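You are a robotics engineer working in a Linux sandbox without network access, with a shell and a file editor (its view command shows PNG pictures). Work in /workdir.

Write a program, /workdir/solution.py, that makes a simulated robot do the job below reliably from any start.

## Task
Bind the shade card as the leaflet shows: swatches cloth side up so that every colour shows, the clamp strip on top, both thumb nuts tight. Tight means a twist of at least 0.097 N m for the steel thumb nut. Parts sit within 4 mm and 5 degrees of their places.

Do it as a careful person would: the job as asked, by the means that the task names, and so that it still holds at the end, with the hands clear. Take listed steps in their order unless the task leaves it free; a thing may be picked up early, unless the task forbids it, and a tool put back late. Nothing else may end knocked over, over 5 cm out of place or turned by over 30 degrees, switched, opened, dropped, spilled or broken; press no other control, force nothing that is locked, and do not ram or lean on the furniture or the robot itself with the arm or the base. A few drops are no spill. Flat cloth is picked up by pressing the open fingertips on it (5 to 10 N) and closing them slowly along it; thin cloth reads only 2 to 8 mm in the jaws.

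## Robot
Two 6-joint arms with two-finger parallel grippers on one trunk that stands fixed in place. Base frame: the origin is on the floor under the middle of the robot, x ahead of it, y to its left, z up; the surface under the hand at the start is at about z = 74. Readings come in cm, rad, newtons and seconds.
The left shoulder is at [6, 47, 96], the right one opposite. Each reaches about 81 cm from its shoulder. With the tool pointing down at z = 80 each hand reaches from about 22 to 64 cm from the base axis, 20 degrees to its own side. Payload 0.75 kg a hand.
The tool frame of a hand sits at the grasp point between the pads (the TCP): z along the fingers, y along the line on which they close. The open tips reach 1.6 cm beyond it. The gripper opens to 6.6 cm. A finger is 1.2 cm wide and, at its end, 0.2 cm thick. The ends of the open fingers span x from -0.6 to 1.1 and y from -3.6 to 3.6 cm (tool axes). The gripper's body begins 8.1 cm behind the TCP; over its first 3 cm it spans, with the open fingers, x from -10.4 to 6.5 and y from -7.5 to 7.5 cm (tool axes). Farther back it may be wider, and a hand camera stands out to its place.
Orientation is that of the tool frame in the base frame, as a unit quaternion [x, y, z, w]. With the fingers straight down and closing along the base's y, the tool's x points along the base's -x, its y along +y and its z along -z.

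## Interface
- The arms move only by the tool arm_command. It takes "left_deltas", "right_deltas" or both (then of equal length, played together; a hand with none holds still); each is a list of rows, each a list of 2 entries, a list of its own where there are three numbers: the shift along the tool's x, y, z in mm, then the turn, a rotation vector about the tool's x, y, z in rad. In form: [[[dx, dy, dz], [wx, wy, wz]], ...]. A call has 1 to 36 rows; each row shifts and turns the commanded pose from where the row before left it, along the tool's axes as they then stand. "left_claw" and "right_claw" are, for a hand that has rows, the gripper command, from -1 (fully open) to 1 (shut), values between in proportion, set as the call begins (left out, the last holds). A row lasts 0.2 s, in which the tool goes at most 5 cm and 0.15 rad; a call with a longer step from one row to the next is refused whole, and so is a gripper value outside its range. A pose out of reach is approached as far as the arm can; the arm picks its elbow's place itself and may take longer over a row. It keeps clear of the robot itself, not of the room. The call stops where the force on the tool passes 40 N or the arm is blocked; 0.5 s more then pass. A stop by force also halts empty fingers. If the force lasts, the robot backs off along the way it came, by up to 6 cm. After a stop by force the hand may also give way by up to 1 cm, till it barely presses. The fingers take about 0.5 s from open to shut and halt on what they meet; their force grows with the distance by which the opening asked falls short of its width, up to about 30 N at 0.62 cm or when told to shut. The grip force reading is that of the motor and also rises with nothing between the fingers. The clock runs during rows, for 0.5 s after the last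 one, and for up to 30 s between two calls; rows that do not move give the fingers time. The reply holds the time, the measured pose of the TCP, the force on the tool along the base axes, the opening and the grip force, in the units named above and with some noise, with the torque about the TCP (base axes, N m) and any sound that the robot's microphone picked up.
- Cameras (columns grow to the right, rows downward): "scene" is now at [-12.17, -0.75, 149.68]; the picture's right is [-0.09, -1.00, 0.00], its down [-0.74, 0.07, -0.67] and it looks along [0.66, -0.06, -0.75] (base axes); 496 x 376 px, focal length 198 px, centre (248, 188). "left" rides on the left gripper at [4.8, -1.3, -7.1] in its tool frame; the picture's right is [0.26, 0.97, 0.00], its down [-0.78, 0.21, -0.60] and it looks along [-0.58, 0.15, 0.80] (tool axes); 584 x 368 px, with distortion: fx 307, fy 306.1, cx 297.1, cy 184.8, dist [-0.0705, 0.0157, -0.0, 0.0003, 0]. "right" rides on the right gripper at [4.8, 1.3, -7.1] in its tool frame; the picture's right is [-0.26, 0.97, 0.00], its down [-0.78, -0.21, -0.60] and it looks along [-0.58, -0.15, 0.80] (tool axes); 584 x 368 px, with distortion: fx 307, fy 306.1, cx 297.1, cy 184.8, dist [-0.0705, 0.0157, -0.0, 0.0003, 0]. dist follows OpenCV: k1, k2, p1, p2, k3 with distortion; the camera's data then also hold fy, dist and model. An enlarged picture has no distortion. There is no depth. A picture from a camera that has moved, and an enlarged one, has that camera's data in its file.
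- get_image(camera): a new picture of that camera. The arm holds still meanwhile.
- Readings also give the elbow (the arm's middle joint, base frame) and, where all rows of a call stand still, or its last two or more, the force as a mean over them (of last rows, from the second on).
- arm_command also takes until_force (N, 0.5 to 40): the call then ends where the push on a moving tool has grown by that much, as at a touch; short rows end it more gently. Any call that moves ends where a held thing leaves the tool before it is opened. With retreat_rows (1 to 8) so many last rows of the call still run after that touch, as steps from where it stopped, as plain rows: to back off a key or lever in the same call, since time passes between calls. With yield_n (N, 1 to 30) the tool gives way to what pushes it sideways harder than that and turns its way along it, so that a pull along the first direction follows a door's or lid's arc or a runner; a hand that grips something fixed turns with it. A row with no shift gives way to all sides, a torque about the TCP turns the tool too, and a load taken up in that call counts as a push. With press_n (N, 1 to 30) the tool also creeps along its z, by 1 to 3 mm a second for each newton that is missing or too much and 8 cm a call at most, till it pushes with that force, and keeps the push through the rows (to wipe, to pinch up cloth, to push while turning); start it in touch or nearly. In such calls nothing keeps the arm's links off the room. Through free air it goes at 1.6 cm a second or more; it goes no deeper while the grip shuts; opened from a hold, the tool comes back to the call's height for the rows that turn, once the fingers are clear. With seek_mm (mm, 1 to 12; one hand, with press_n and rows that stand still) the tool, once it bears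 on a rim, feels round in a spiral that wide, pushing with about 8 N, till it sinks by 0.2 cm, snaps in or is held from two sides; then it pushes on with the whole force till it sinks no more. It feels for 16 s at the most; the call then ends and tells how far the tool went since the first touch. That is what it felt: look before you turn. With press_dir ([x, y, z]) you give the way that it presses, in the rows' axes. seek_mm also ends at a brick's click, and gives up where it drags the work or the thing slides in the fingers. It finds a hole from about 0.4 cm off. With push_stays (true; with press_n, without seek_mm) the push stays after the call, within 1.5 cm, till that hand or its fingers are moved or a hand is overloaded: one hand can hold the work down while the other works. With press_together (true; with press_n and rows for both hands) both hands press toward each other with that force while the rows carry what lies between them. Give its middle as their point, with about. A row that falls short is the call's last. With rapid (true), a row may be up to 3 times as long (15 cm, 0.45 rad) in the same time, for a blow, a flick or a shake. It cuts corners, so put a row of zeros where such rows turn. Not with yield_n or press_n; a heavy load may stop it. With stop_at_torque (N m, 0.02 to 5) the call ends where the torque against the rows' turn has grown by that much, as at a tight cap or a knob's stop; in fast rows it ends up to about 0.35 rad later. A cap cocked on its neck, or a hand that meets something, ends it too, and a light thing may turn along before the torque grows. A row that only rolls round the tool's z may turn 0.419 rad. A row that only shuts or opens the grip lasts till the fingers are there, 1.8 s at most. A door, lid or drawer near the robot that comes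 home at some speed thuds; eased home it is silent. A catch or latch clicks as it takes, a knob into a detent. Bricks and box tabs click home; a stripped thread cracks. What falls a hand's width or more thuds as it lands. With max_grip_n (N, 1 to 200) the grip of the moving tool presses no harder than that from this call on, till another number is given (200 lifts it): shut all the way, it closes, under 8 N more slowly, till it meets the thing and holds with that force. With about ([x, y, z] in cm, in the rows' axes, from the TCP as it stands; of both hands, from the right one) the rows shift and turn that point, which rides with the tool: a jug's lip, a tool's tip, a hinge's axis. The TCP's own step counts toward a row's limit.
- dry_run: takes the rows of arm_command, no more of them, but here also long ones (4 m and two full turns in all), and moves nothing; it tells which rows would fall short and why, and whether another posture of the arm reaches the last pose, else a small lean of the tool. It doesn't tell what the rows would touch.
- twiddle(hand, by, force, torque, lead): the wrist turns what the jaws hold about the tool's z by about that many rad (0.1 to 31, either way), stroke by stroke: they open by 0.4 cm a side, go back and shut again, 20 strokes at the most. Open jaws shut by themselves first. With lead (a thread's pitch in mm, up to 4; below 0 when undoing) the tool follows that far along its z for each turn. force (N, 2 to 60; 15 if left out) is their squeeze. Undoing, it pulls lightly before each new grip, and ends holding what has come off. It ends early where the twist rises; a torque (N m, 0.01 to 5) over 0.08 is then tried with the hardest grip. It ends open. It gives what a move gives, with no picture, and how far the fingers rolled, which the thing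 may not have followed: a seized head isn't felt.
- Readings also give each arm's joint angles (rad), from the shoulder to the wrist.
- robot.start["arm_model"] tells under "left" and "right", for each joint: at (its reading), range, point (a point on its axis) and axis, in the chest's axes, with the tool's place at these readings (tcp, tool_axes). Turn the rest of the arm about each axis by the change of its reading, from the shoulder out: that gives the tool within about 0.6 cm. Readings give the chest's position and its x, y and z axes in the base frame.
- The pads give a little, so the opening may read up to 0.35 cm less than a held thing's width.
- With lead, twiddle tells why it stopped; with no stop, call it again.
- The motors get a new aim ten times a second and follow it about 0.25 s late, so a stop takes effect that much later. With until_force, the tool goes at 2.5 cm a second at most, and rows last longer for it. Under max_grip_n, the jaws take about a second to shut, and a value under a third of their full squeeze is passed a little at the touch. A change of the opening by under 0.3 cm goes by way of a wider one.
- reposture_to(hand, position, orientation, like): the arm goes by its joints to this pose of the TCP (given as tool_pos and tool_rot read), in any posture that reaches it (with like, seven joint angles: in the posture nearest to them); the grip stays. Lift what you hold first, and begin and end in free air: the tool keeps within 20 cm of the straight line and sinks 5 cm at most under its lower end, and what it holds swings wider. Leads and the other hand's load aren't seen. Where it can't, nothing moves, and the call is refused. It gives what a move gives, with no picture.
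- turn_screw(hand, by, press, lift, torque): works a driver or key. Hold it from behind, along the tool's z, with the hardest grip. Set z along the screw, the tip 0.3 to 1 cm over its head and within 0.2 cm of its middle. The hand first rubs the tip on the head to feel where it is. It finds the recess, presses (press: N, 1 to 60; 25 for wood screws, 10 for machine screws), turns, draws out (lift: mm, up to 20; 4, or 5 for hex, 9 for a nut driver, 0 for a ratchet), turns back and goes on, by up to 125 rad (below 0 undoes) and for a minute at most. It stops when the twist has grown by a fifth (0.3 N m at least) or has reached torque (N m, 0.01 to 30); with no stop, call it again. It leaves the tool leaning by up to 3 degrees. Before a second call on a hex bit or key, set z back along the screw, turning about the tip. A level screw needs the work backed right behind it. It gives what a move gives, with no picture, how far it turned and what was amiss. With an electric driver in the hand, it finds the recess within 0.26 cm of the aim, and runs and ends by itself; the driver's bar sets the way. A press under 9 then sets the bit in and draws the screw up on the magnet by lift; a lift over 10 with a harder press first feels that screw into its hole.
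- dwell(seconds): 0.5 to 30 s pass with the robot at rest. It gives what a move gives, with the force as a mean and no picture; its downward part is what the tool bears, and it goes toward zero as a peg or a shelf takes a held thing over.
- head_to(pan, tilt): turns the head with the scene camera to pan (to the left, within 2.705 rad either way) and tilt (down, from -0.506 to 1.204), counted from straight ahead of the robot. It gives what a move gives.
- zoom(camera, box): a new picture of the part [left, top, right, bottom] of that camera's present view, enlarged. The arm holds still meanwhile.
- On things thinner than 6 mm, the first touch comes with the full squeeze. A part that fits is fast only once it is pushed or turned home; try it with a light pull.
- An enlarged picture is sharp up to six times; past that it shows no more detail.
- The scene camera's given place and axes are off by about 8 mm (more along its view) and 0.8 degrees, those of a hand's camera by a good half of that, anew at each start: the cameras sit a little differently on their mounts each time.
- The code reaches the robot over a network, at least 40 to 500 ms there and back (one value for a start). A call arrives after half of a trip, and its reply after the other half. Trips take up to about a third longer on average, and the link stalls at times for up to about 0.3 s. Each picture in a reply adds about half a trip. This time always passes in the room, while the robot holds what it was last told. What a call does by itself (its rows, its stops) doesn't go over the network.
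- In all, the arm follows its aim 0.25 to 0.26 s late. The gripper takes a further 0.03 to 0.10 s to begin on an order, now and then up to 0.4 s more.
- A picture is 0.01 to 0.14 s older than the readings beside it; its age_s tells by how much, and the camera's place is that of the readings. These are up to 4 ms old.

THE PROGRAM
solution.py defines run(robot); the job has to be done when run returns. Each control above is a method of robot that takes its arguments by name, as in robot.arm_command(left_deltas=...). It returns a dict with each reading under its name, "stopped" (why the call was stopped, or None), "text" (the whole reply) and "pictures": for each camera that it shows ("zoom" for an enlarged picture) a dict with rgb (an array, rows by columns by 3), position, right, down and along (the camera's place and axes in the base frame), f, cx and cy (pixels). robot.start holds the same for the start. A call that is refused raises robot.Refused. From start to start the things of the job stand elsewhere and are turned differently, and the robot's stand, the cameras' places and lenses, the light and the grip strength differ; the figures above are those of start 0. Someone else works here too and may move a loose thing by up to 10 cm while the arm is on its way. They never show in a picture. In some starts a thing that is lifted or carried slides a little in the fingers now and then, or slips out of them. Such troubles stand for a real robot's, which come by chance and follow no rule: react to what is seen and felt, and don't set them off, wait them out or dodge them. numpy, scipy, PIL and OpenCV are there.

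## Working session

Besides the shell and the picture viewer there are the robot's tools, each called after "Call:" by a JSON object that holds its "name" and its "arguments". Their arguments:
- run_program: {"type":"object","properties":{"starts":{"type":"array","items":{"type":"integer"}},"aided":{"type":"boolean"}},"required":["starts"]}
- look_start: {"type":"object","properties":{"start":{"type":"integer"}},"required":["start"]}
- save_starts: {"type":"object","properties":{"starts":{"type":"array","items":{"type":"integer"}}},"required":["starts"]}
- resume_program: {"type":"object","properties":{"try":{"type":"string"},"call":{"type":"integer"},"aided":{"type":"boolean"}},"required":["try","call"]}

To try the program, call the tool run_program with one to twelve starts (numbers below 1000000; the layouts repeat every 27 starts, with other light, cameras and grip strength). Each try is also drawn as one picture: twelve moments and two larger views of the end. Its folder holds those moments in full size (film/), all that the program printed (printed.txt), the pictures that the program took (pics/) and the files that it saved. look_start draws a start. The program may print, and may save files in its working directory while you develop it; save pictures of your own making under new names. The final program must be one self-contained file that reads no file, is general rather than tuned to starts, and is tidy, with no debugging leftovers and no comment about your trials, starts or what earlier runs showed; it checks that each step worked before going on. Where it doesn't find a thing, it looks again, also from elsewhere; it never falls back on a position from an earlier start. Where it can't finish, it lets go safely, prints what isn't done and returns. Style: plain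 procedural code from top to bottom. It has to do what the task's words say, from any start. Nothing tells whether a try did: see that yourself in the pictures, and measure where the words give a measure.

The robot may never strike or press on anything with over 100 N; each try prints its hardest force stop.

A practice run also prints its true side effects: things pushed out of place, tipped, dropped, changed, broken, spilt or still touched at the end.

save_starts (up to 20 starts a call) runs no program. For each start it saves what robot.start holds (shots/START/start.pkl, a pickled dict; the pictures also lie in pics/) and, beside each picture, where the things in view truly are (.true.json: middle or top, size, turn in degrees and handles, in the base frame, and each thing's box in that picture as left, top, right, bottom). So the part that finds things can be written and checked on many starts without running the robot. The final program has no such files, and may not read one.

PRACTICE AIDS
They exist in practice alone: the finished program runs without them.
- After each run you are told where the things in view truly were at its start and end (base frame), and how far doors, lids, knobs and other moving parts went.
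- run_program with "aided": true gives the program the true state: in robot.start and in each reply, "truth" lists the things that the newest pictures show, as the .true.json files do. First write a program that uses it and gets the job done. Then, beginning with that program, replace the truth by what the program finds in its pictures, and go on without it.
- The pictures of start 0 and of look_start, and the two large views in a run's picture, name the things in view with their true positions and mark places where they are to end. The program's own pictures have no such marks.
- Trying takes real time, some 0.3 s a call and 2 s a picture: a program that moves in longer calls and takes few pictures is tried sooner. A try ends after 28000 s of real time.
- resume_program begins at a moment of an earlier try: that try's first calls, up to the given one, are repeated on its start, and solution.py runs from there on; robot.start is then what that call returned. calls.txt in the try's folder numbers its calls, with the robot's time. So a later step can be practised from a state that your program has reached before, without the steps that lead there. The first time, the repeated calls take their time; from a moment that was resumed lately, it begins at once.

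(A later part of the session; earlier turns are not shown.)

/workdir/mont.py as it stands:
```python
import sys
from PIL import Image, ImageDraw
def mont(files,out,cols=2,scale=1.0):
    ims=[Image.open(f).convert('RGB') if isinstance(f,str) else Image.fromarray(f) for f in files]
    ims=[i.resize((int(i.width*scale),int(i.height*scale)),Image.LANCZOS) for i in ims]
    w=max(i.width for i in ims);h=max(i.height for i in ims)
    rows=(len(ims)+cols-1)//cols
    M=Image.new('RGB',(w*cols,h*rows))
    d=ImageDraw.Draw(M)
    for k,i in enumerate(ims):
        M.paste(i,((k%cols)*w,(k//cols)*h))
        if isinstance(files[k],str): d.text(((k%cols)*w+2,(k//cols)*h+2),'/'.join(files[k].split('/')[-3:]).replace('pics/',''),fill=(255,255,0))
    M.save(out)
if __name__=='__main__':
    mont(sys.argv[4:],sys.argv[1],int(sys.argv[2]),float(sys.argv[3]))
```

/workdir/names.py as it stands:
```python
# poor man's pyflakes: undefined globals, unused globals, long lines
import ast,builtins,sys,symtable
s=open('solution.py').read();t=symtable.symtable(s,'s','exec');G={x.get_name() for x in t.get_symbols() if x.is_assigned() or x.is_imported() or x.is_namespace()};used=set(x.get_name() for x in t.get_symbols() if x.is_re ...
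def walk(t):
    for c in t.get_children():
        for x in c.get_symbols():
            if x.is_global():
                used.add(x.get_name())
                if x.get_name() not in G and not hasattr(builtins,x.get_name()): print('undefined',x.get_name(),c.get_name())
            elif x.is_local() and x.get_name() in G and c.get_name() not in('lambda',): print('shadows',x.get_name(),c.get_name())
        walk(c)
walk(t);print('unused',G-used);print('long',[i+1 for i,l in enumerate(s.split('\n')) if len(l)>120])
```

Call:
{"name": "run_program", "arguments": {"starts": [301,304,286,284,270,271,272,273,275,279,281,290]}}

```text
start 301: the program ran to its end; ended at 977 s after 437 calls; force stops 0; side effects: none; picture: runs/046_start301/film.png
truly, at the start (base frame, cm): shade card base middle [40.6, 3.5, 77.3], turned 78.0 degrees; blue swatch middle [51.0, -19.3, 76.6], turned -91.0 degrees; red swatch middle [51.9, 20.2, 76.6], turned -91.0 degrees; green swatch middle [50.4, 40.2, 76.6], turned -91.0 degrees; yellow swatch middle [48.3, -8.7, 76.6], turned -91.0 degrees; grey swatch middle [48.2, 30.3, 76.6], turned -91.0 degrees; clamp strip middle [54.8, -30.4, 76.6], turned -91.0 degrees; steel thumb nut middle [57.5, -1.2, 75.9], turned -85.0 degrees; swatch board middle [51.6, 5.7, 75.2], turned -91.0 degrees; pink face towel middle [44.4, -52.6, 76.3], its own corners [[52.6, -52.9, 75.7], [50.3, -60.5, 74.7], [46.8, -62.8, 75.8], [36.8, -45.2, 81.9]], 38% lying open
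truly, at the end (base frame, cm): shade card base middle [30.3, -1.0, 76.1], turned 176.0 degrees; blue swatch middle [30.3, -1.3, 75.4], turned 176.0 degrees; red swatch middle [30.2, -2.7, 75.7], turned 175.0 degrees; green swatch middle [30.1, -4.1, 76.0], turned 175.0 degrees; yellow swatch middle [29.9, -5.5, 76.3], turned 176.0 degrees; grey swatch middle [29.8, -6.9, 76.6], turned 176.0 degrees; clamp strip middle [29.7, -9.4, 77.0], turned 175.0 degrees; steel thumb nut middle [27.7, -9.2, 78.0], turned 42.0 degrees; steel thumb nut middle [31.7, -9.6, 78.0], turned -87.0 degrees; pink face towel middle [44.4, -52.6, 76.3], its own corners [[52.6, -52.9, 75.7], [50.3, -60.5, 74.7], [46.8, -62.8, 75.8], [36.8, -45.2, 81.9]], 38% lying open; towel basket middle [54.5, -53.6, 77.0], turned -90.0 degrees; green face towel middle [63.2, -53.9, 76.9], its own corners [[57.7, -46.2, 75.7], [62.2, -53.4, 74.7], [71.9, -62.7, 79.5], [63.5, -44.5, 76.9]], 29% lying open
The shade card is bound and both nuts are tight.

start 304: the program ran to its end; ended at 1054 s after 411 calls; force stops 0; side effects: none; picture: runs/046_start304/film.png
truly, at the start (base frame, cm): shade card base middle [43.8, 2.2, 77.3], turned 73.0 degrees; blue swatch middle [53.3, -21.7, 76.6], turned -88.0 degrees; red swatch middle [52.1, 17.8, 76.6], turned -88.0 degrees; green swatch middle [49.5, 37.8, 76.6], turned -88.0 degrees; yellow swatch middle [50.0, -11.2, 76.6], turned -88.0 degrees; grey swatch middle [47.8, 27.7, 76.6], turned -88.0 degrees; clamp strip middle [57.6, -32.5, 76.6], turned -88.0 degrees; steel thumb nut middle [49.8, -41.6, 74.7], turned -1.0 degrees; steel thumb nut middle [54.6, -27.5, 75.9], turned 19.0 degrees; swatch board middle [52.5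, 3.3, 75.2], turned -88.0 degrees; pink face towel middle [44.4, -52.6, 76.3], its own corners [[52.6, -52.9, 75.7], [50.3, -60.5, 74.7], [46.8, -62.8, 75.8], [36.8, -45.2, 81.9]], 38% lying open
truly, at the end (base frame, cm): shade card base middle [31.3, 2.6, 76.1], turned 3.0 degrees; blue swatch middle [31.3, 2.9, 75.4], turned 3.0 degrees; red swatch middle [31.2, 4.3, 75.7], turned 3.0 degrees; green swatch middle [31.0, 5.7, 76.0], turned 3.0 degrees; yellow swatch middle [31.0, 7.1, 76.3], turned 3.0 degrees; grey swatch middle [30.9, 8.5, 76.6], turned 3.0 degrees; clamp strip middle [30.8, 11.0, 77.0], turned 3.0 degrees; steel thumb nut middle [32.8, 11.1, 78.0], turned 138.0 degrees; steel thumb nut middle [28.8, 10.9, 78.0], turned 95.0 degrees; pink face towel middle [44.4, -52.6, 76.3], its own corners [[52.6, -52.9, 75.7], [50.3, -60.5, 74.7], [46.8, -62.8, 75.8], [36.8, -45.2, 81.9]], 38% lying open; towel basket middle [54.5, -53.6, 77.0], turned -90.0 degrees; green face towel middle [63.2, -53.9, 76.9], its own corners [[57.7, -46.2, 75.7], [62.2, -53.4, 74.7], [71.9, -62.7, 79.5], [63.5, -44.5, 76.9]], 29% lying open
The shade card is bound and both nuts are tight.

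start 286: the program ran to its end; ended at 1090 s after 414 calls; force stops 0; side effects: none; picture: runs/046_start286/film.png
truly, at the start (base frame, cm): shade card base middle [51.6, 8.1, 77.3], turned -93.0 degrees; blue swatch middle [54.0, -19.9, 76.6], turned -89.0 degrees; red swatch middle [53.1, 19.6, 76.6], turned -89.0 degrees; green swatch middle [50.7, 39.5, 76.6], turned -89.0 degrees; yellow swatch middle [50.8, -9.5, 76.6], turned -89.0 degrees; grey swatch middle [48.9, 29.5, 76.6], turned -89.0 degrees; clamp strip middle [58.3, -30.8, 76.6], turned -89.0 degrees; steel thumb nut middle [50.0, -3.2, 75.9], turned -79.0 degrees; steel thumb nut middle [42.1, -38.3, 75.9], turned -127.0 degrees; swatch board middle [53.5, 5.1, 75.2], turned -89.0 degrees
truly, at the end (base frame, cm): shade card base middle [29.9, -1.9, 76.1], turned 172.0 degrees; blue swatch middle [29.8, -2.2, 75.4], turned 172.0 degrees; red swatch middle [29.6, -3.6, 75.7], turned 172.0 degrees; green swatch middle [29.4, -5.0, 76.0], turned 172.0 degrees; yellow swatch middle [29.3, -6.4, 76.3], turned 172.0 degrees; grey swatch middle [29.1, -7.8, 76.6], turned 172.0 degrees; clamp strip middle [28.8, -10.2, 77.0], turned 172.0 degrees; steel thumb nut middle [30.7, -10.5, 78.0], turned -98.0 degrees; steel thumb nut middle [26.7, -9.9, 78.0], turned -121.0 degrees; pink face towel middle [44.4, -52.6, 76.3], its own corners [[52.6, -52.9, 75.7], [50.3, -60.5, 74.7], [46.9, -62.7, 75.8], [36.8, -45.1, 81.9]], 38% lying open; towel basket middle [54.5, -53.6, 77.0], turned -90.0 degrees; green face towel middle [63.2, -53.9, 76.9], its own corners [[57.7, -46.1, 75.7], [62.2, -53.4, 74.7], [71.9, -62.7, 79.5], [63.5, -44.5, 76.9]], 29% lying open
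The shade card is bound and both nuts are tight.

start 284: the program ran to its end; ended at 934 s after 406 calls; force stops 0; side effects: none; picture: runs/046_start284/film.png
truly, at the start (base frame, cm): shade card base middle [46.2, 2.7, 77.3], turned -92.0 degrees; blue swatch middle [55.0, -22.0, 76.6], turned -90.0 degrees; red swatch middle [55.0, 17.5, 76.6], turned -90.0 degrees; green swatch middle [53.0, 37.5, 76.6], turned -90.0 degrees; yellow swatch middle [52.0, -11.5, 76.6], turned -90.0 degrees; grey swatch middle [51.0, 27.5, 76.6], turned -90.0 degrees; clamp strip middle [59.0, -33.0, 76.6], turned -90.0 degrees; steel thumb nut middle [59.5, -28.0, 75.9], turned -99.0 degrees; swatch board middle [55.0, 3.0, 75.2], turned -90.0 degrees; pink face towel middle [44.4, -52.6, 76.3], its own corners [[52.6, -52.9, 75.7], [50.3, -60.6, 74.7], [46.8, -62.8, 75.8], [36.8, -45.2, 81.9]], 38% lying open; towel basket middle [54.5, -53.6, 77.0], turned -90.0 degrees
truly, at the end (base frame, cm): shade card base middle [32.0, -1.8, 76.1], turned 170.0 degrees; blue swatch middle [31.9, -2.1, 75.4], turned 170.0 degrees; red swatch middle [31.8, -3.5, 75.7], turned 170.0 degrees; green swatch middle [31.5, -4.8, 76.0], turned 170.0 degrees; yellow swatch middle [31.3, -6.2, 76.3], turned 170.0 degrees; grey swatch middle [30.9, -7.5, 76.6], turned 170.0 degrees; clamp strip middle [30.6, -10.0, 77.0], turned 170.0 degrees; steel thumb nut middle [32.5, -10.4, 78.0], turned -66.0 degrees; steel thumb nut middle [28.6, -9.7, 78.0], turned 43.0 degrees; pink face towel middle [44.4, -52.6, 76.3], its own corners [[52.6, -52.9, 75.7], [50.3, -60.6, 74.7], [46.8, -62.8, 75.8], [36.8, -45.2, 81.9]], 38% lying open; towel basket middle [54.5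, -53.6, 77.0], turned -90.0 degrees; green face towel middle [63.2, -54.0, 76.9], its own corners [[57.7, -46.2, 75.7], [62.2, -53.4, 74.7], [71.9, -62.7, 79.5], [63.5, -44.5, 76.9]], 29% lying open
The shade card is bound and both nuts are tight.

start 270: the program ran to its end; ended at 1162 s after 453 calls; force stops 0; side effects: none; picture: runs/046_start270/film.png
truly, at the start (base frame, cm): shade card base middle [55.0, 3.0, 77.3], turned -90.0 degrees; blue swatch middle [55.0, -22.0, 76.6], turned -90.0 degrees; red swatch middle [55.0, 17.5, 76.6], turned -90.0 degrees; green swatch middle [53.0, 37.5, 76.6], turned -90.0 degrees; yellow swatch middle [52.0, -11.5, 76.6], turned -90.0 degrees; grey swatch middle [51.0, 27.5, 76.6], turned -90.0 degrees; clamp strip middle [59.0, -33.0, 76.6], turned -90.0 degrees; steel thumb nut middle [66.1, -35.1, 75.9], turned 132.0 degrees; steel thumb nut middle [42.5, -21.1, 75.9], turned -129.0 degrees; swatch board middle [55.0, 3.0, 75.2], turned -90.0 degrees
truly, at the end (base frame, cm): shade card base middle [30.7, -1.8, 76.1], turned 168.0 degrees; blue swatch middle [30.6, -2.1, 75.4], turned 168.0 degrees; red swatch middle [30.3, -3.4, 75.7], turned 168.0 degrees; green swatch middle [30.1, -4.8, 76.0], turned 168.0 degrees; yellow swatch middle [29.8, -6.2, 76.3], turned 168.0 degrees; grey swatch middle [29.5, -7.5, 76.6], turned 168.0 degrees; clamp strip middle [29.0, -10.0, 77.0], turned 168.0 degrees; steel thumb nut middle [27.0, -9.6, 78.0], turned 102.0 degrees; steel thumb nut middle [30.9, -10.4, 78.0], turned 56.0 degrees; pink face towel middle [44.4, -52.6, 76.3], its own corners [[52.6, -52.9, 75.7], [50.3, -60.6, 74.7], [46.8, -62.8, 75.8], [36.8, -45.2, 81.9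]], 38% lying open; towel basket middle [54.5, -53.6, 77.0], turned -90.0 degrees; green face towel middle [63.2, -54.0, 76.9], its own corners [[57.7, -46.2, 75.7], [62.2, -53.4, 74.7], [71.9, -62.7, 79.5], [63.5, -44.5, 76.9]], 29% lying open
The shade card is bound and both nuts are tight.

start 271: the program ran to its end; ended at 1137 s after 461 calls; force stops 0; side effects: none; picture: runs/046_start271/film.png
truly, at the start (base frame, cm): shade card base middle [55.0, 3.0, 77.3], turned -90.0 degrees; blue swatch middle [55.0, -22.0, 76.6], turned -90.0 degrees; red swatch middle [55.0, 17.5, 76.6], turned -90.0 degrees; green swatch middle [53.0, 37.5, 76.6], turned -90.0 degrees; yellow swatch middle [52.0, -11.5, 76.6], turned -90.0 degrees; grey swatch middle [51.0, 27.5, 76.6], turned -90.0 degrees; clamp strip middle [59.0, -33.0, 76.6], turned -90.0 degrees; steel thumb nut middle [47.2, -38.3, 75.9], turned 151.0 degrees; swatch board middle [55.0, 3.0, 75.2], turned -90.0 degrees; pink face towel middle [44.4, -52.6, 76.3], its own corners [[52.6, -52.9, 75.7], [50.3, -60.6, 74.7], [46.8, -62.8, 75.8], [36.8, -45.2, 81.9]], 38% lying open; towel basket middle [54.5, -53.6, 77.0], turned -90.0 degrees; green face towel middle [63.2, -54.0, 76.9], its own corners [[57.7, -46.2, 75.7], [62.2, -53.4, 74.7], [71.9, -62.7, 79.5], [63.5, -44.5, 76.9]], 29% lying open
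truly, at the end (base frame, cm): shade card base middle [31.3, -4.2, 76.1], turned 167.0 degrees; blue swatch middle [31.1, -4.5, 75.4], turned 168.0 degrees; red swatch middle [30.9, -5.9, 75.7], turned 168.0 degrees; green swatch middle [30.6, -7.3, 76.0], turned 168.0 degrees; yellow swatch middle [30.3, -8.6, 76.3], turned 168.0 degrees; grey swatch middle [30.0, -9.9, 76.6], turned 167.0 degrees; clamp strip middle [29.5, -12.4, 77.0], turned 167.0 degrees; steel thumb nut middle [31.4, -12.8, 78.0], turned 102.0 degrees; steel thumb nut middle [27.5, -11.9, 78.0], turned -157.0 degrees; pink face towel middle [44.4, -52.6, 76.3], its own corners [[52.6, -52.9, 75.7], [50.3, -60.6, 74.7], [46.8, -62.8, 75.8], [36.8, -45.2, 81.9]], 38% lying open; towel basket middle [54.5, -53.6, 77.0], turned -90.0 degrees; green face towel middle [63.2, -54.0, 76.9], its own corners [[57.7, -46.2, 75.7], [62.2, -53.4, 74.7], [71.9, -62.7, 79.5], [63.5, -44.5, 76.9]], 29% lying open
The shade card is bound and both nuts are tight.

start 272: the program ran to its end; ended at 1265 s after 473 calls; force stops 0; side effects: none; picture: runs/046_start272/film.png
truly, at the start (base frame, cm): shade card base middle [57.4, 0.8, 77.3], turned -83.0 degrees; blue swatch middle [55.0, -22.0, 76.6], turned -90.0 degrees; red swatch middle [55.0, 17.5, 76.6], turned -90.0 degrees; green swatch middle [53.0, 37.5, 76.6], turned -90.0 degrees; yellow swatch middle [52.0, -11.5, 76.6], turned -90.0 degrees; grey swatch middle [51.0, 27.5, 76.6], turned -90.0 degrees; clamp strip middle [59.0, -33.0, 76.6], turned -90.0 degrees; steel thumb nut middle [37.5, -35.6, 74.7], turned 88.0 degrees; steel thumb nut middle [67.8, -17.4, 75.9], turned -56.0 degrees; swatch board middle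 [55.0, 3.0, 75.2], turned -90.0 degrees
truly, at the end (base frame, cm): shade card base middle [32.0, 2.7, 76.1], turned 7.0 degrees; blue swatch middle [32.1, 2.9, 75.4], turned 7.0 degrees; red swatch middle [31.9, 4.3, 75.7], turned 7.0 degrees; green swatch middle [31.6, 5.7, 76.0], turned 7.0 degrees; yellow swatch middle [31.5, 7.1, 76.3], turned 7.0 degrees; grey swatch middle [31.2, 8.5, 76.6], turned 7.0 degrees; clamp strip middle [30.9, 10.9, 77.0], turned 7.0 degrees; steel thumb nut middle [29.0, 10.8, 78.0], turned 20.0 degrees; steel thumb nut middle [33.0, 11.3, 78.0], turned -81.0 degrees; pink face towel middle [44.4, -52.6, 76.3], its own corners [[52.6, -52.9, 75.7], [50.3, -60.5, 74.7], [46.9, -62.7, 75.8], [36.8, -45.1, 81.9]], 38% lying open; towel basket middle [54.5, -53.6, 77.0], turned -90.0 degrees; green face towel middle [63.2, -53.9, 76.9], its own corners [[57.7, -46.2, 75.7], [62.2, -53.4, 74.7], [71.9, -62.7, 79.5], [63.5, -44.5, 76.9]], 29% lying open
The shade card is bound and both nuts are tight.

start 273: the program ran to its end; ended at 1408 s after 509 calls; force stops 0; side effects: none; picture: runs/046_start273/film.png
truly, at the start (base frame, cm): shade card base middle [57.4, 2.4, 77.3], turned -56.0 degrees; blue swatch middle [54.7, -22.6, 76.6], turned -90.0 degrees; red swatch middle [54.6, 16.9, 76.6], turned -90.0 degrees; green swatch middle [52.6, 36.9, 76.6], turned -90.0 degrees; yellow swatch middle [51.7, -12.1, 76.6], turned -90.0 degrees; grey swatch middle [50.6, 26.9, 76.6], turned -90.0 degrees; clamp strip middle [58.7, -33.5, 76.6], turned -90.0 degrees; steel thumb nut middle [35.3, -15.4, 74.7], turned 91.0 degrees; steel thumb nut middle [52.1, -37.5, 75.9], turned -144.0 degrees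; swatch board middle [54.7, 2.4, 75.2], turned -90.0 degrees; pink face towel middle [44.4, -52.6, 76.3], its own corners [[52.6, -52.9, 75.7], [50.3, -60.5, 74.7], [46.8, -62.8, 75.8], [36.8, -45.2, 81.9]], 38% lying open
truly, at the end (base frame, cm): shade card base middle [30.5, 5.3, 76.1], turned 17.0 degrees; blue swatch middle [30.4, 5.6, 75.4], turned 17.0 degrees; red swatch middle [30.0, 6.9, 75.7], turned 17.0 degrees; green swatch middle [29.5, 8.3, 76.0], turned 17.0 degrees; yellow swatch middle [29.2, 9.5, 76.3], turned 17.0 degrees; grey swatch middle [28.8, 10.9, 76.6], turned 17.0 degrees; clamp strip middle [28.0, 13.3, 77.0], turned 17.0 degrees; steel thumb nut middle [26.1, 12.7, 78.0], turned -15.0 degrees; pink face towel middle [44.4, -52.6, 76.3], its own corners [[52.6, -52.9, 75.7], [50.3, -60.5, 74.7], [46.8, -62.8, 75.8], [36.8, -45.2, 81.9]], 38% lying open; towel basket middle [54.5, -53.6, 77.0], turned -90.0 degrees; green face towel middle [63.2, -53.9, 76.9], its own corners [[57.7, -46.2, 75.7], [62.2, -53.4, 74.7], [71.9, -62.7, 79.5], [63.5, -44.5, 76.9]], 29% lying open
The shade card is bound and both nuts are tight.

start 275: the program ran to its end; ended at 1263 s after 534 calls; force stops 0; side effects: none; picture: runs/046_start275/film.png
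truly, at the start (base frame, cm): shade card base middle [50.5, 0.8, 77.3], turned -106.0 degrees; blue swatch middle [53.4, -22.4, 76.6], turned -90.0 degrees; red swatch middle [53.5, 17.1, 76.6], turned -90.0 degrees; green swatch middle [51.5, 37.1, 76.6], turned -90.0 degrees; yellow swatch middle [50.4, -11.9, 76.6], turned -90.0 degrees; grey swatch middle [49.5, 27.1, 76.6], turned -90.0 degrees; clamp strip middle [57.4, -33.4, 76.6], turned -90.0 degrees; steel thumb nut middle [42.0, -10.6, 75.9], turned -108.0 degrees; steel thumb nut middle [65.5, -10.9, 75.9], turned -96.0 degrees; swatch board middle [53.5, 2.6, 75.2], turned -90.0 degrees
truly, at the end (base frame, cm): shade card base middle [29.6, -0.3, 76.1], turned 165.0 degrees; blue swatch middle [29.5, -0.7, 75.4], turned 165.0 degrees; red swatch middle [29.2, -2.0, 75.7], turned 165.0 degrees; green swatch middle [28.8, -3.4, 76.0], turned 165.0 degrees; yellow swatch middle [28.4, -4.7, 76.3], turned 165.0 degrees; grey swatch middle [28.0, -6.0, 76.6], turned 165.0 degrees; clamp strip middle [27.4, -8.5, 77.0], turned 164.0 degrees; steel thumb nut middle [29.3, -9.0, 78.0], turned -91.0 degrees; steel thumb nut middle [25.5, -7.9, 78.0], turned 67.0 degrees; pink face towel middle [44.4, -52.6, 76.3], its own corners [[52.6, -52.9, 75.7], [50.3, -60.5, 74.7], [46.9, -62.7, 75.8], [36.8, -45.1, 81.9]], 38% lying open; towel basket middle [54.5, -53.6, 77.0], turned -90.0 degrees; green face towel middle [63.2, -53.9, 76.9], its own corners [[57.7, -46.1, 75.7], [62.2, -53.4, 74.7], [71.9, -62.7, 79.5], [63.5, -44.5, 76.9]], 29% lying open
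The shade card is bound and both nuts are tight.

start 279: the program ran to its end; ended at 1676 s after 648 calls; force stops 0; side effects: none; picture: runs/046_start279/film.png
truly, at the start (base frame, cm): shade card base middle [38.2, -2.2, 77.3], turned -103.0 degrees; blue swatch middle [54.9, -25.2, 76.6], turned -89.0 degrees; red swatch middle [54.5, 14.3, 76.6], turned -89.0 degrees; green swatch middle [52.3, 34.3, 76.6], turned -89.0 degrees; yellow swatch middle [51.8, -14.7, 76.6], turned -89.0 degrees; grey swatch middle [50.4, 24.2, 76.6], turned -89.0 degrees; clamp strip middle [59.0, -36.2, 76.6], turned -89.0 degrees; steel thumb nut middle [39.4, -13.8, 75.9], turned 180.0 degrees; steel thumb nut middle [43.3, -31.2, 75.9], turned -117.0 degrees; pink face towel middle [44.4, -57.6, 76.3], its own corners [[52.6, -57.9, 75.7], [50.3, -65.5, 74.7], [46.9, -67.7, 75.8], [36.8, -50.1, 81.9]], 38% lying open; swatch board middle [54.6, -0.2, 75.2], turned -89.0 degrees; towel basket middle [54.5, -58.6, 77.0], turned -90.0 degrees
truly, at the end (base frame, cm): shade card base middle [29.8, -0.8, 76.1], turned 9.0 degrees; blue swatch middle [29.8, -0.4, 75.4], turned 9.0 degrees; red swatch middle [29.5, 0.9, 75.7], turned 9.0 degrees; green swatch middle [29.3, 2.3, 76.0], turned 9.0 degrees; yellow swatch middle [29.1, 3.7, 76.3], turned 9.0 degrees; grey swatch middle [28.9, 5.0, 76.6], turned 9.0 degrees; clamp strip middle [28.4, 7.4, 77.0], turned 8.0 degrees; steel thumb nut middle [30.5, 7.8, 78.0], turned -17.0 degrees; steel thumb nut middle [26.5, 7.2, 78.0], turned 91.0 degrees; pink face towel middle [44.4, -57.6, 76.3], its own corners [[52.6, -57.9, 75.7], [50.3, -65.5, 74.7], [46.9, -67.7, 75.8], [36.8, -50.1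, 81.9]], 38% lying open; towel basket middle [54.5, -58.6, 77.0], turned -90.0 degrees; green face towel middle [63.2, -58.9, 76.9], its own corners [[57.7, -51.1, 75.7], [62.2, -58.4, 74.7], [71.9, -67.7, 79.5], [63.5, -49.5, 76.9]], 29% lying open
The shade card is bound and both nuts are tight.

start 281: the program ran to its end; ended at 1145 s after 469 calls; force stops 0; side effects: none; picture: runs/046_start281/film.png
truly, at the start (base frame, cm): shade card base middle [46.4, 3.1, 77.3], turned -91.0 degrees; blue swatch middle [54.2, -21.2, 76.6], turned -90.0 degrees; red swatch middle [54.0, 18.3, 76.6], turned -90.0 degrees; green swatch middle [51.9, 38.3, 76.6], turned -90.0 degrees; yellow swatch middle [51.1, -10.7, 76.6], turned -90.0 degrees; grey swatch middle [50.0, 28.3, 76.6], turned -90.0 degrees; clamp strip middle [58.2, -32.2, 76.6], turned -90.0 degrees; steel thumb nut middle [55.2, -26.2, 75.9], turned 170.0 degrees; steel thumb nut middle [67.6, -31.7, 75.9], turned 57.0 degrees; swatch board middle [54.1, 3.8, 75.2], turned -90.0 degrees; pink face towel middle [44.4, -52.6, 76.3], its own corners [[52.6, -52.9, 75.7], [50.3, -60.5, 74.7], [46.8, -62.8, 75.8], [36.8, -45.2, 81.9]], 38% lying open
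truly, at the end (base frame, cm): shade card base middle [29.4, -2.4, 76.1], turned 170.0 degrees; blue swatch middle [29.3, -2.7, 75.4], turned 170.0 degrees; red swatch middle [29.1, -4.1, 75.7], turned 170.0 degrees; green swatch middle [28.8, -5.5, 76.0], turned 170.0 degrees; yellow swatch middle [28.6, -6.9, 76.3], turned 170.0 degrees; grey swatch middle [28.4, -8.2, 76.6], turned 170.0 degrees; clamp strip middle [27.9, -10.7, 77.0], turned 169.0 degrees; steel thumb nut middle [29.9, -11.0, 78.0], turned -146.0 degrees; steel thumb nut middle [26.0, -10.3, 78.0], turned 99.0 degrees; pink face towel middle [44.4, -52.6, 76.3], its own corners [[52.6, -52.9, 75.7], [50.3, -60.5, 74.7], [46.8, -62.8, 75.8], [36.8, -45.2, 81.9]], 38% lying open; towel basket middle [54.5, -53.6, 77.0], turned -90.0 degrees; green face towel middle [63.2, -53.9, 76.9], its own corners [[57.7, -46.2, 75.7], [62.2, -53.4, 74.7], [71.9, -62.7, 79.5], [63.5, -44.5, 76.9]], 29% lying open
The shade card is bound and both nuts are tight.

start 290: the program ran to its end; ended at 1145 s after 439 calls; force stops 0; side effects: none; picture: runs/046_start290/film.png
truly, at the start (base frame, cm): shade card base middle [45.2, -3.4, 77.3], turned -90.0 degrees; blue swatch middle [50.8, -24.0, 76.6], turned -92.0 degrees; red swatch middle [52.1, 15.4, 76.6], turned -92.0 degrees; green swatch middle [50.8, 35.5, 76.6], turned -92.0 degrees; yellow swatch middle [48.1, -13.4, 76.6], turned -92.0 degrees; grey swatch middle [48.5, 25.6, 76.6], turned -92.0 degrees; clamp strip middle [54.4, -35.2, 76.6], turned -92.0 degrees; steel thumb nut middle [60.9, -35.8, 75.9], turned -76.0 degrees; steel thumb nut middle [60.6, -17.9, 75.9], turned -115.0 degrees; swatch board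 middle [51.6, 1.0, 75.2], turned -92.0 degrees; pink face towel middle [44.4, -57.6, 76.3], its own corners [[52.6, -57.9, 75.7], [50.3, -65.5, 74.7], [46.8, -67.8, 75.8], [36.8, -50.2, 81.9]], 38% lying open; towel basket middle [54.5, -58.6, 77.0], turned -90.0 degrees
truly, at the end (base frame, cm): shade card base middle [30.4, 2.5, 76.1], turned -6.0 degrees; blue swatch middle [30.4, 2.8, 75.4], turned -6.0 degrees; red swatch middle [30.6, 4.1, 75.7], turned -6.0 degrees; green swatch middle [30.8, 5.5, 76.0], turned -6.0 degrees; yellow swatch middle [30.9, 7.0, 76.3], turned -6.0 degrees; grey swatch middle [31.0, 8.3, 76.6], turned -6.0 degrees; clamp strip middle [31.3, 10.8, 77.0], turned -6.0 degrees; steel thumb nut middle [29.3, 11.0, 78.0], turned -28.0 degrees; steel thumb nut middle [33.3, 10.6, 78.0], turned 101.0 degrees; pink face towel middle [44.4, -57.6, 76.3], its own corners [[52.6, -57.9, 75.7], [50.3, -65.5, 74.7], [46.8, -67.8, 75.8], [36.8, -50.2, 81.9]], 38% lying open; towel basket middle [54.5, -58.6, 77.0], turned -90.0 degrees; green face towel middle [63.2, -58.9, 76.9], its own corners [[57.7, -51.2, 75.7], [62.2, -58.4, 74.7], [71.9, -67.7, 79.5], [63.5, -49.5, 76.9]], 29% lying open
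The shade card is bound and both nuts are tight.
```

```bash
cd /workdir; for d in runs/046_start*; do echo -n "${d: -3} "; ls $d/pics | grep png | tail -n +22 | sed 's/\.png//; s/.*_zoom/z/; s/.*_right/r/; s/.*_left/l/; s/.*_scene/S/' | tr -d '\n'; echo; done; f=""; for d in runs/046_start*; do f="$f $(ls $d/pics/*zoom.png | tail -2)"; done; python mont.py m.png 6 0.42 $f; for s in 279 275 273; do echo $s; ls runs/046_start$s/pics | grep png | tail -n +22| tr '\n' ' ' | sed 's/\.png//g; s/_zoom/z/g; s/_right/r/g; s/_left/l/g; s/_scene/S/g'; echo; done
```

```text
270 llllrrrzzrlllzzllllzzlrrrzzrlllzzlrrrzzrrrrzzrzzzzzzzzzzzzzzzzzzzzzzzzzzzzz
271 zzzzllllrrrzzrlllzzllllzzlrrrzzrlllzzlrrrzzrzzzrzzzzzzzzzzzzzzzzzzzzzzzzzzzzzzzzzzz
272 llllrrrzzrlllzzllllzzlrrrzzrlllzzlrrrzrzzrzzzzzzzzzzzzzzzzzzzzzzzzzzzzzzzzzz
273 lllllrrrzzrlllzzllllzzllllzzlrrrzzrlllzzlrrrzzrzzzzzzzzzzzzzzzzzzzzzzzzzzzzzzzzzzz
275 rrrrrrzzrlllzzllllzzlrrrzzrlllzzlrrrzrzzrzzzzzzzzzzzzzzzzzzzzzzzzzzzzzzzzzzzzzzzzzzzzzzzzzzzzz
279 zzrrrzzzrrrrrrzzrlllzzllllzzlrrrzzrlllzzlrrrzzrzzzzzzzzzlzzzzzzzzrrzzrzzrzzzzrzzzrzzzzzzzzzzzzzzzzzzzzzzzzzzzzzzzzzzzzz
281 lllrrzzrrrzzrlllzlzzllllzzlrrrzzrlllzlzzlrrrzzrzzzzzzzzzzzzzzzzzzzzzzzzzzzzz
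284 zzlllrrrzzrlllzzllllzzlrrrzzrlllzzlrrrzzrzzzzzzzzzzzzzzzzzzzzzzzzzzz
286 llllrrrzzrlllzzllllzzlrrrzzrlllzzlrrrzzrzzzzzzzzzzzzzzzzzzzzzzzzzzzzzzzz
290 lllrrrzzrlllzzllllzzlrrrzzrlllzzlrrrzzrzzzzzzzzzzzzzzzzzzzzzzzzzzzzzzz
301 llzzzllrrrzzrlllzzllllzzlrrrzzrlllzzlrrrzzrzzzzzzzzzzzzzzzzzzzzzzzzzzzzzz
304 lllrrrzzrlllzzllllzzlrrrzzrlllzzlrrrzzrzzzzzzzzzzzzzzzzzzzzzzzzzzzzzzz
279
049z 053z 069r 083r 097r 100z 101z 102z 104r 116r 128r 130r 133r 143r 144z 157z 158r 163l 165l 171l 172z 181z 182l 185l 187l 193l 194z 203z 204l 207r 210r 218r 219z 234z 235r 239l 241l 248l 249z 258z 259l 263r 265r 273r 274z 287z 288r 291z 293z 295z 296z 298z 300z 315z 317z 327z 329l 331z 335z 338z 340z 341z 343z 345z 348z 350r 352r 354z 356z 358r 361z 364z 367r 370z 373z 375z 377z 379r 381z 385z 387z 390r 393z 395z 408z 410z 424z 426z 433z 437z 440z 449z 457z 464z 474z 482z 492z 501z 508z 523z 537z 550z 563z 583z 585z 600z 603z 608z 613z 616z 625z 635z 642z 650z 659z 667z 674z 688z 699z 
275
047r 059r 074r 078r 080r 086r 087z 099z 100r 104l 106l 114l 115z 130z 131l 134l 137l 144l 145z 155z 156l 161r 163r 168r 169z 183z 184r 187l 189l 197l 198z 212z 213l 217r 219r 225r 226z 228r 229z 242z 243r 245z 247z 252z 260z 263z 274z 284z 291z 299z 305z 312z 317z 332z 344z 346z 359z 361z 367z 376z 378z 385z 387z 396z 398z 404z 408z 410z 417z 419z 427z 429z 435z 443z 445z 453z 455z 463z 471z 473z 482z 484z 489z 495z 498z 507z 516z 523z 532z 540z 547z 554z 566z 578z 
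273
048l 060l 071l 086l 094l 099r 101r 112r 113z 128z 129r 134l 136l 144l 146z 158z 159l 161l 163l 169l 170z 184z 185l 187l 189l 197l 198z 211z 212l 215r 217r 225r 226z 240z 241r 246l 248l 255l 256z 269z 270l 274r 276r 283r 284z 298z 299r 301z 304z 316z 319z 326z 334z 336z 346z 348z 355z 362z 366z 373z 383z 390z 400z 407z 413z 421z 437z 441z 454z 456z 461z 468z 471z 480z 488z 495z 502z 510z 517z 523z 536z 549z 
```

View /workdir/m.png

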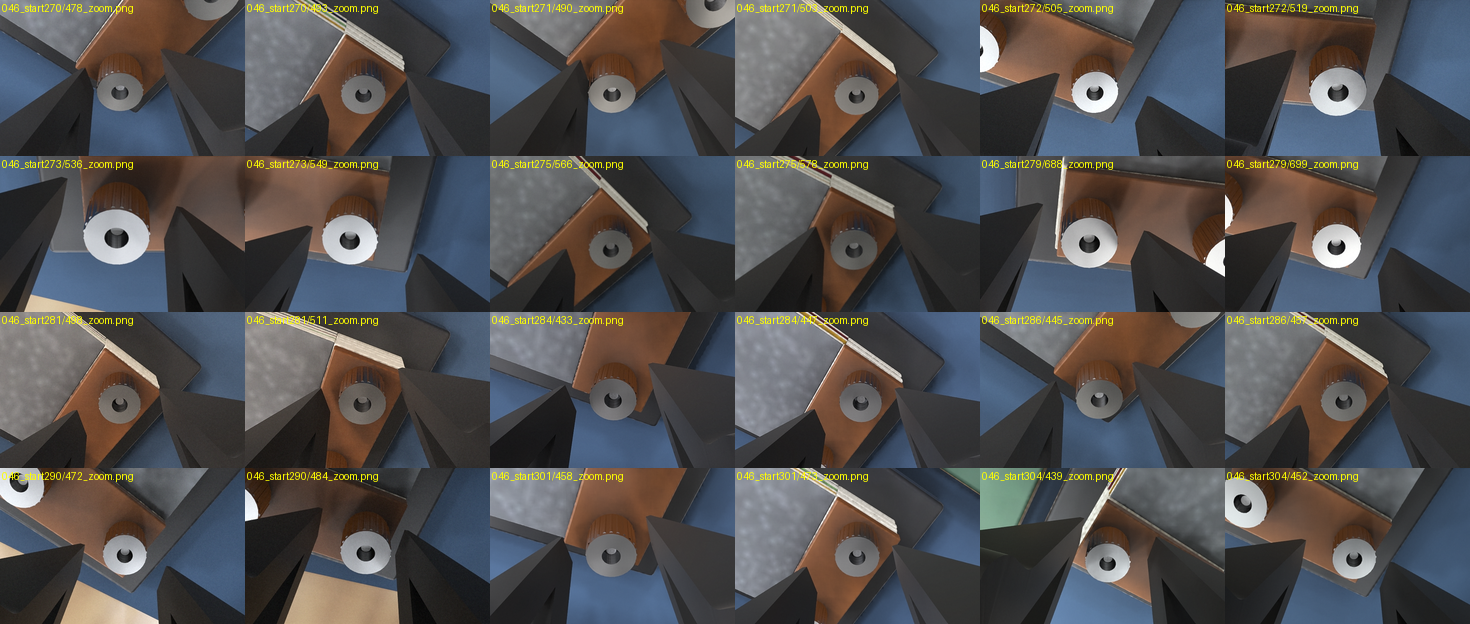

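```bash
cd /workdir; g(){ s=$1; shift; for n in "$@"; do ls runs/046_start$s/pics/${n}_*.png; done; }; python mont.py m.png 6 0.42 $(g 279 291 293 295 298 300 315 317 327 329 331 335 340 345 348 350 354 361 370 377 385 393 395 408 410) $(g 275 344 359 367 376 385 396 404 408 417 427 435 443) $(g 273 158 159 161 170 184 185); ls runs/046_start281/pics | grep png | tail -n +22| tr '\n' ' ' | sed 's/\.png//g; s/_zoom/z/g; s/_right/r/g; s/_left/l/g' | cut -c1-300
```

```text
048l 060l 073l 077r 080r 091z 092z 095r 097r 105r 106z 118z 119r 123l 125l 133l 134z 136l 137z 152z 153l 156l 158l 167l 168z 182z 183l 188r 190r 197r 198z 206z 207r 211l 213l 220l 221z 255l 256z 272z 273l 278r 280r 285r 286z 295z 296r 299z 301z 307z 310z 313z 322z 329z 339z 347z 354z 363z 369z 384z 
```

View /workdir/m.png

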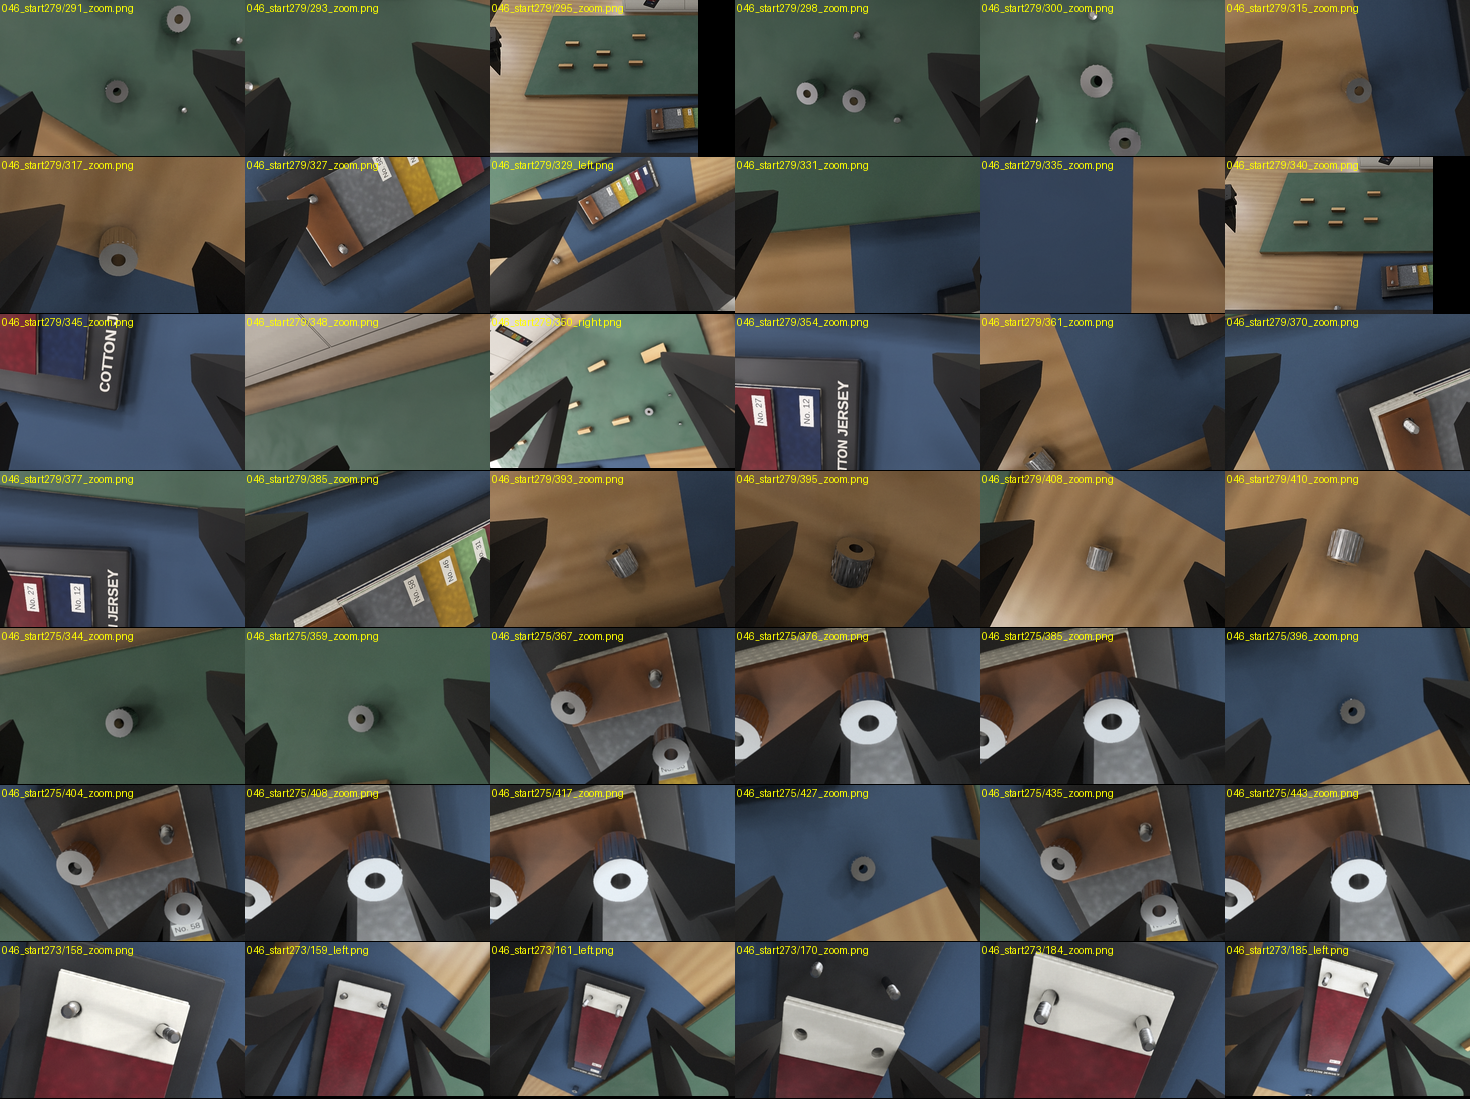

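```bash
cd /workdir; md5sum solution.py final_046.py runs/046_start301/solution.py; grep -n -i -E "#D|open\(|pickle|truth|\blog\(|trial|start [0-9]|runs/|print\(" solution.py | grep -v "np.log" | cut -c1-140; grep -n "^import\|^from" solution.py; python names.py; python -c "import ast;ast.parse(open('solution.py').read())"; sed -n '1,14p' solution.py; tail -32 solution.py
```

```text
0ff8c86ce5fb28f7a1d0207502b35e2b  solution.py
0ff8c86ce5fb28f7a1d0207502b35e2b  final_046.py
0ff8c86ce5fb28f7a1d0207502b35e2b  runs/046_start301/solution.py
2012:        print("The shade card is bound and both nuts are tight.")
2016:        print(f"Stopped: {trouble}. Not done: {', '.join(left)}.")
7:import cv2
8:import numpy as np
9:from scipy.spatial.transform import Rotation
unused {'run'}
long []
"""Bind a shade card: five swatches, the clamp strip and two thumb nuts go onto the posts of the base.

Lengths are in cm and angles in rad. A pose is a 4 x 4 matrix in the robot's base frame.
The frame of a card or of the base lies on its top face, midway between its two holes or posts,
with x toward the head end and z up. The frame of a nut lies in its middle, with z along its bore.
"""
import cv2
import numpy as np
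from scipy.spatial.transform import Rotation

inv = np.linalg.inv
norm = np.linalg.norm
DEG = np.pi / 180

            break
    give_up(f"the {name} does not go on tight")


# ---------------------------------------------------------------- the job

def clear_hands():
    """Lower and let go of whatever a hand still holds, and take both hands aside."""
    for hand in HANDS:
        if S["reading"][hand + "_gripper_force"] > 8:
            fingers = apply(tool(hand), hand_points(opening(hand))[0])
            drop = (fingers[:, 2] - skyline(fingers, 3)).min() - 0.4
            glide(hand, shift(z=-max(drop, 0)) @ tool(hand), step=0.5)
            let_go(hand)
        park(hand)


def run(robot):
    begin(robot)
    try:
        survey()
        guess_nuts()
        for name in ORDER:
            bind_card(name)
        for turn in (0, 1, 0):  # the first nut is gone over again once the second has settled the stack
            screw_nut(NUTS[turn], POSTS[turn])
        print("The shade card is bound and both nuts are tight.")
    except Exception as trouble:
        left = [name for name in ORDER if name not in S["stack"]]
        left += [name for name, side in zip(NUTS, POSTS) if side not in S["tight"]]
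        print(f"Stopped: {trouble}. Not done: {', '.join(left)}.")
    clear_hands()
```

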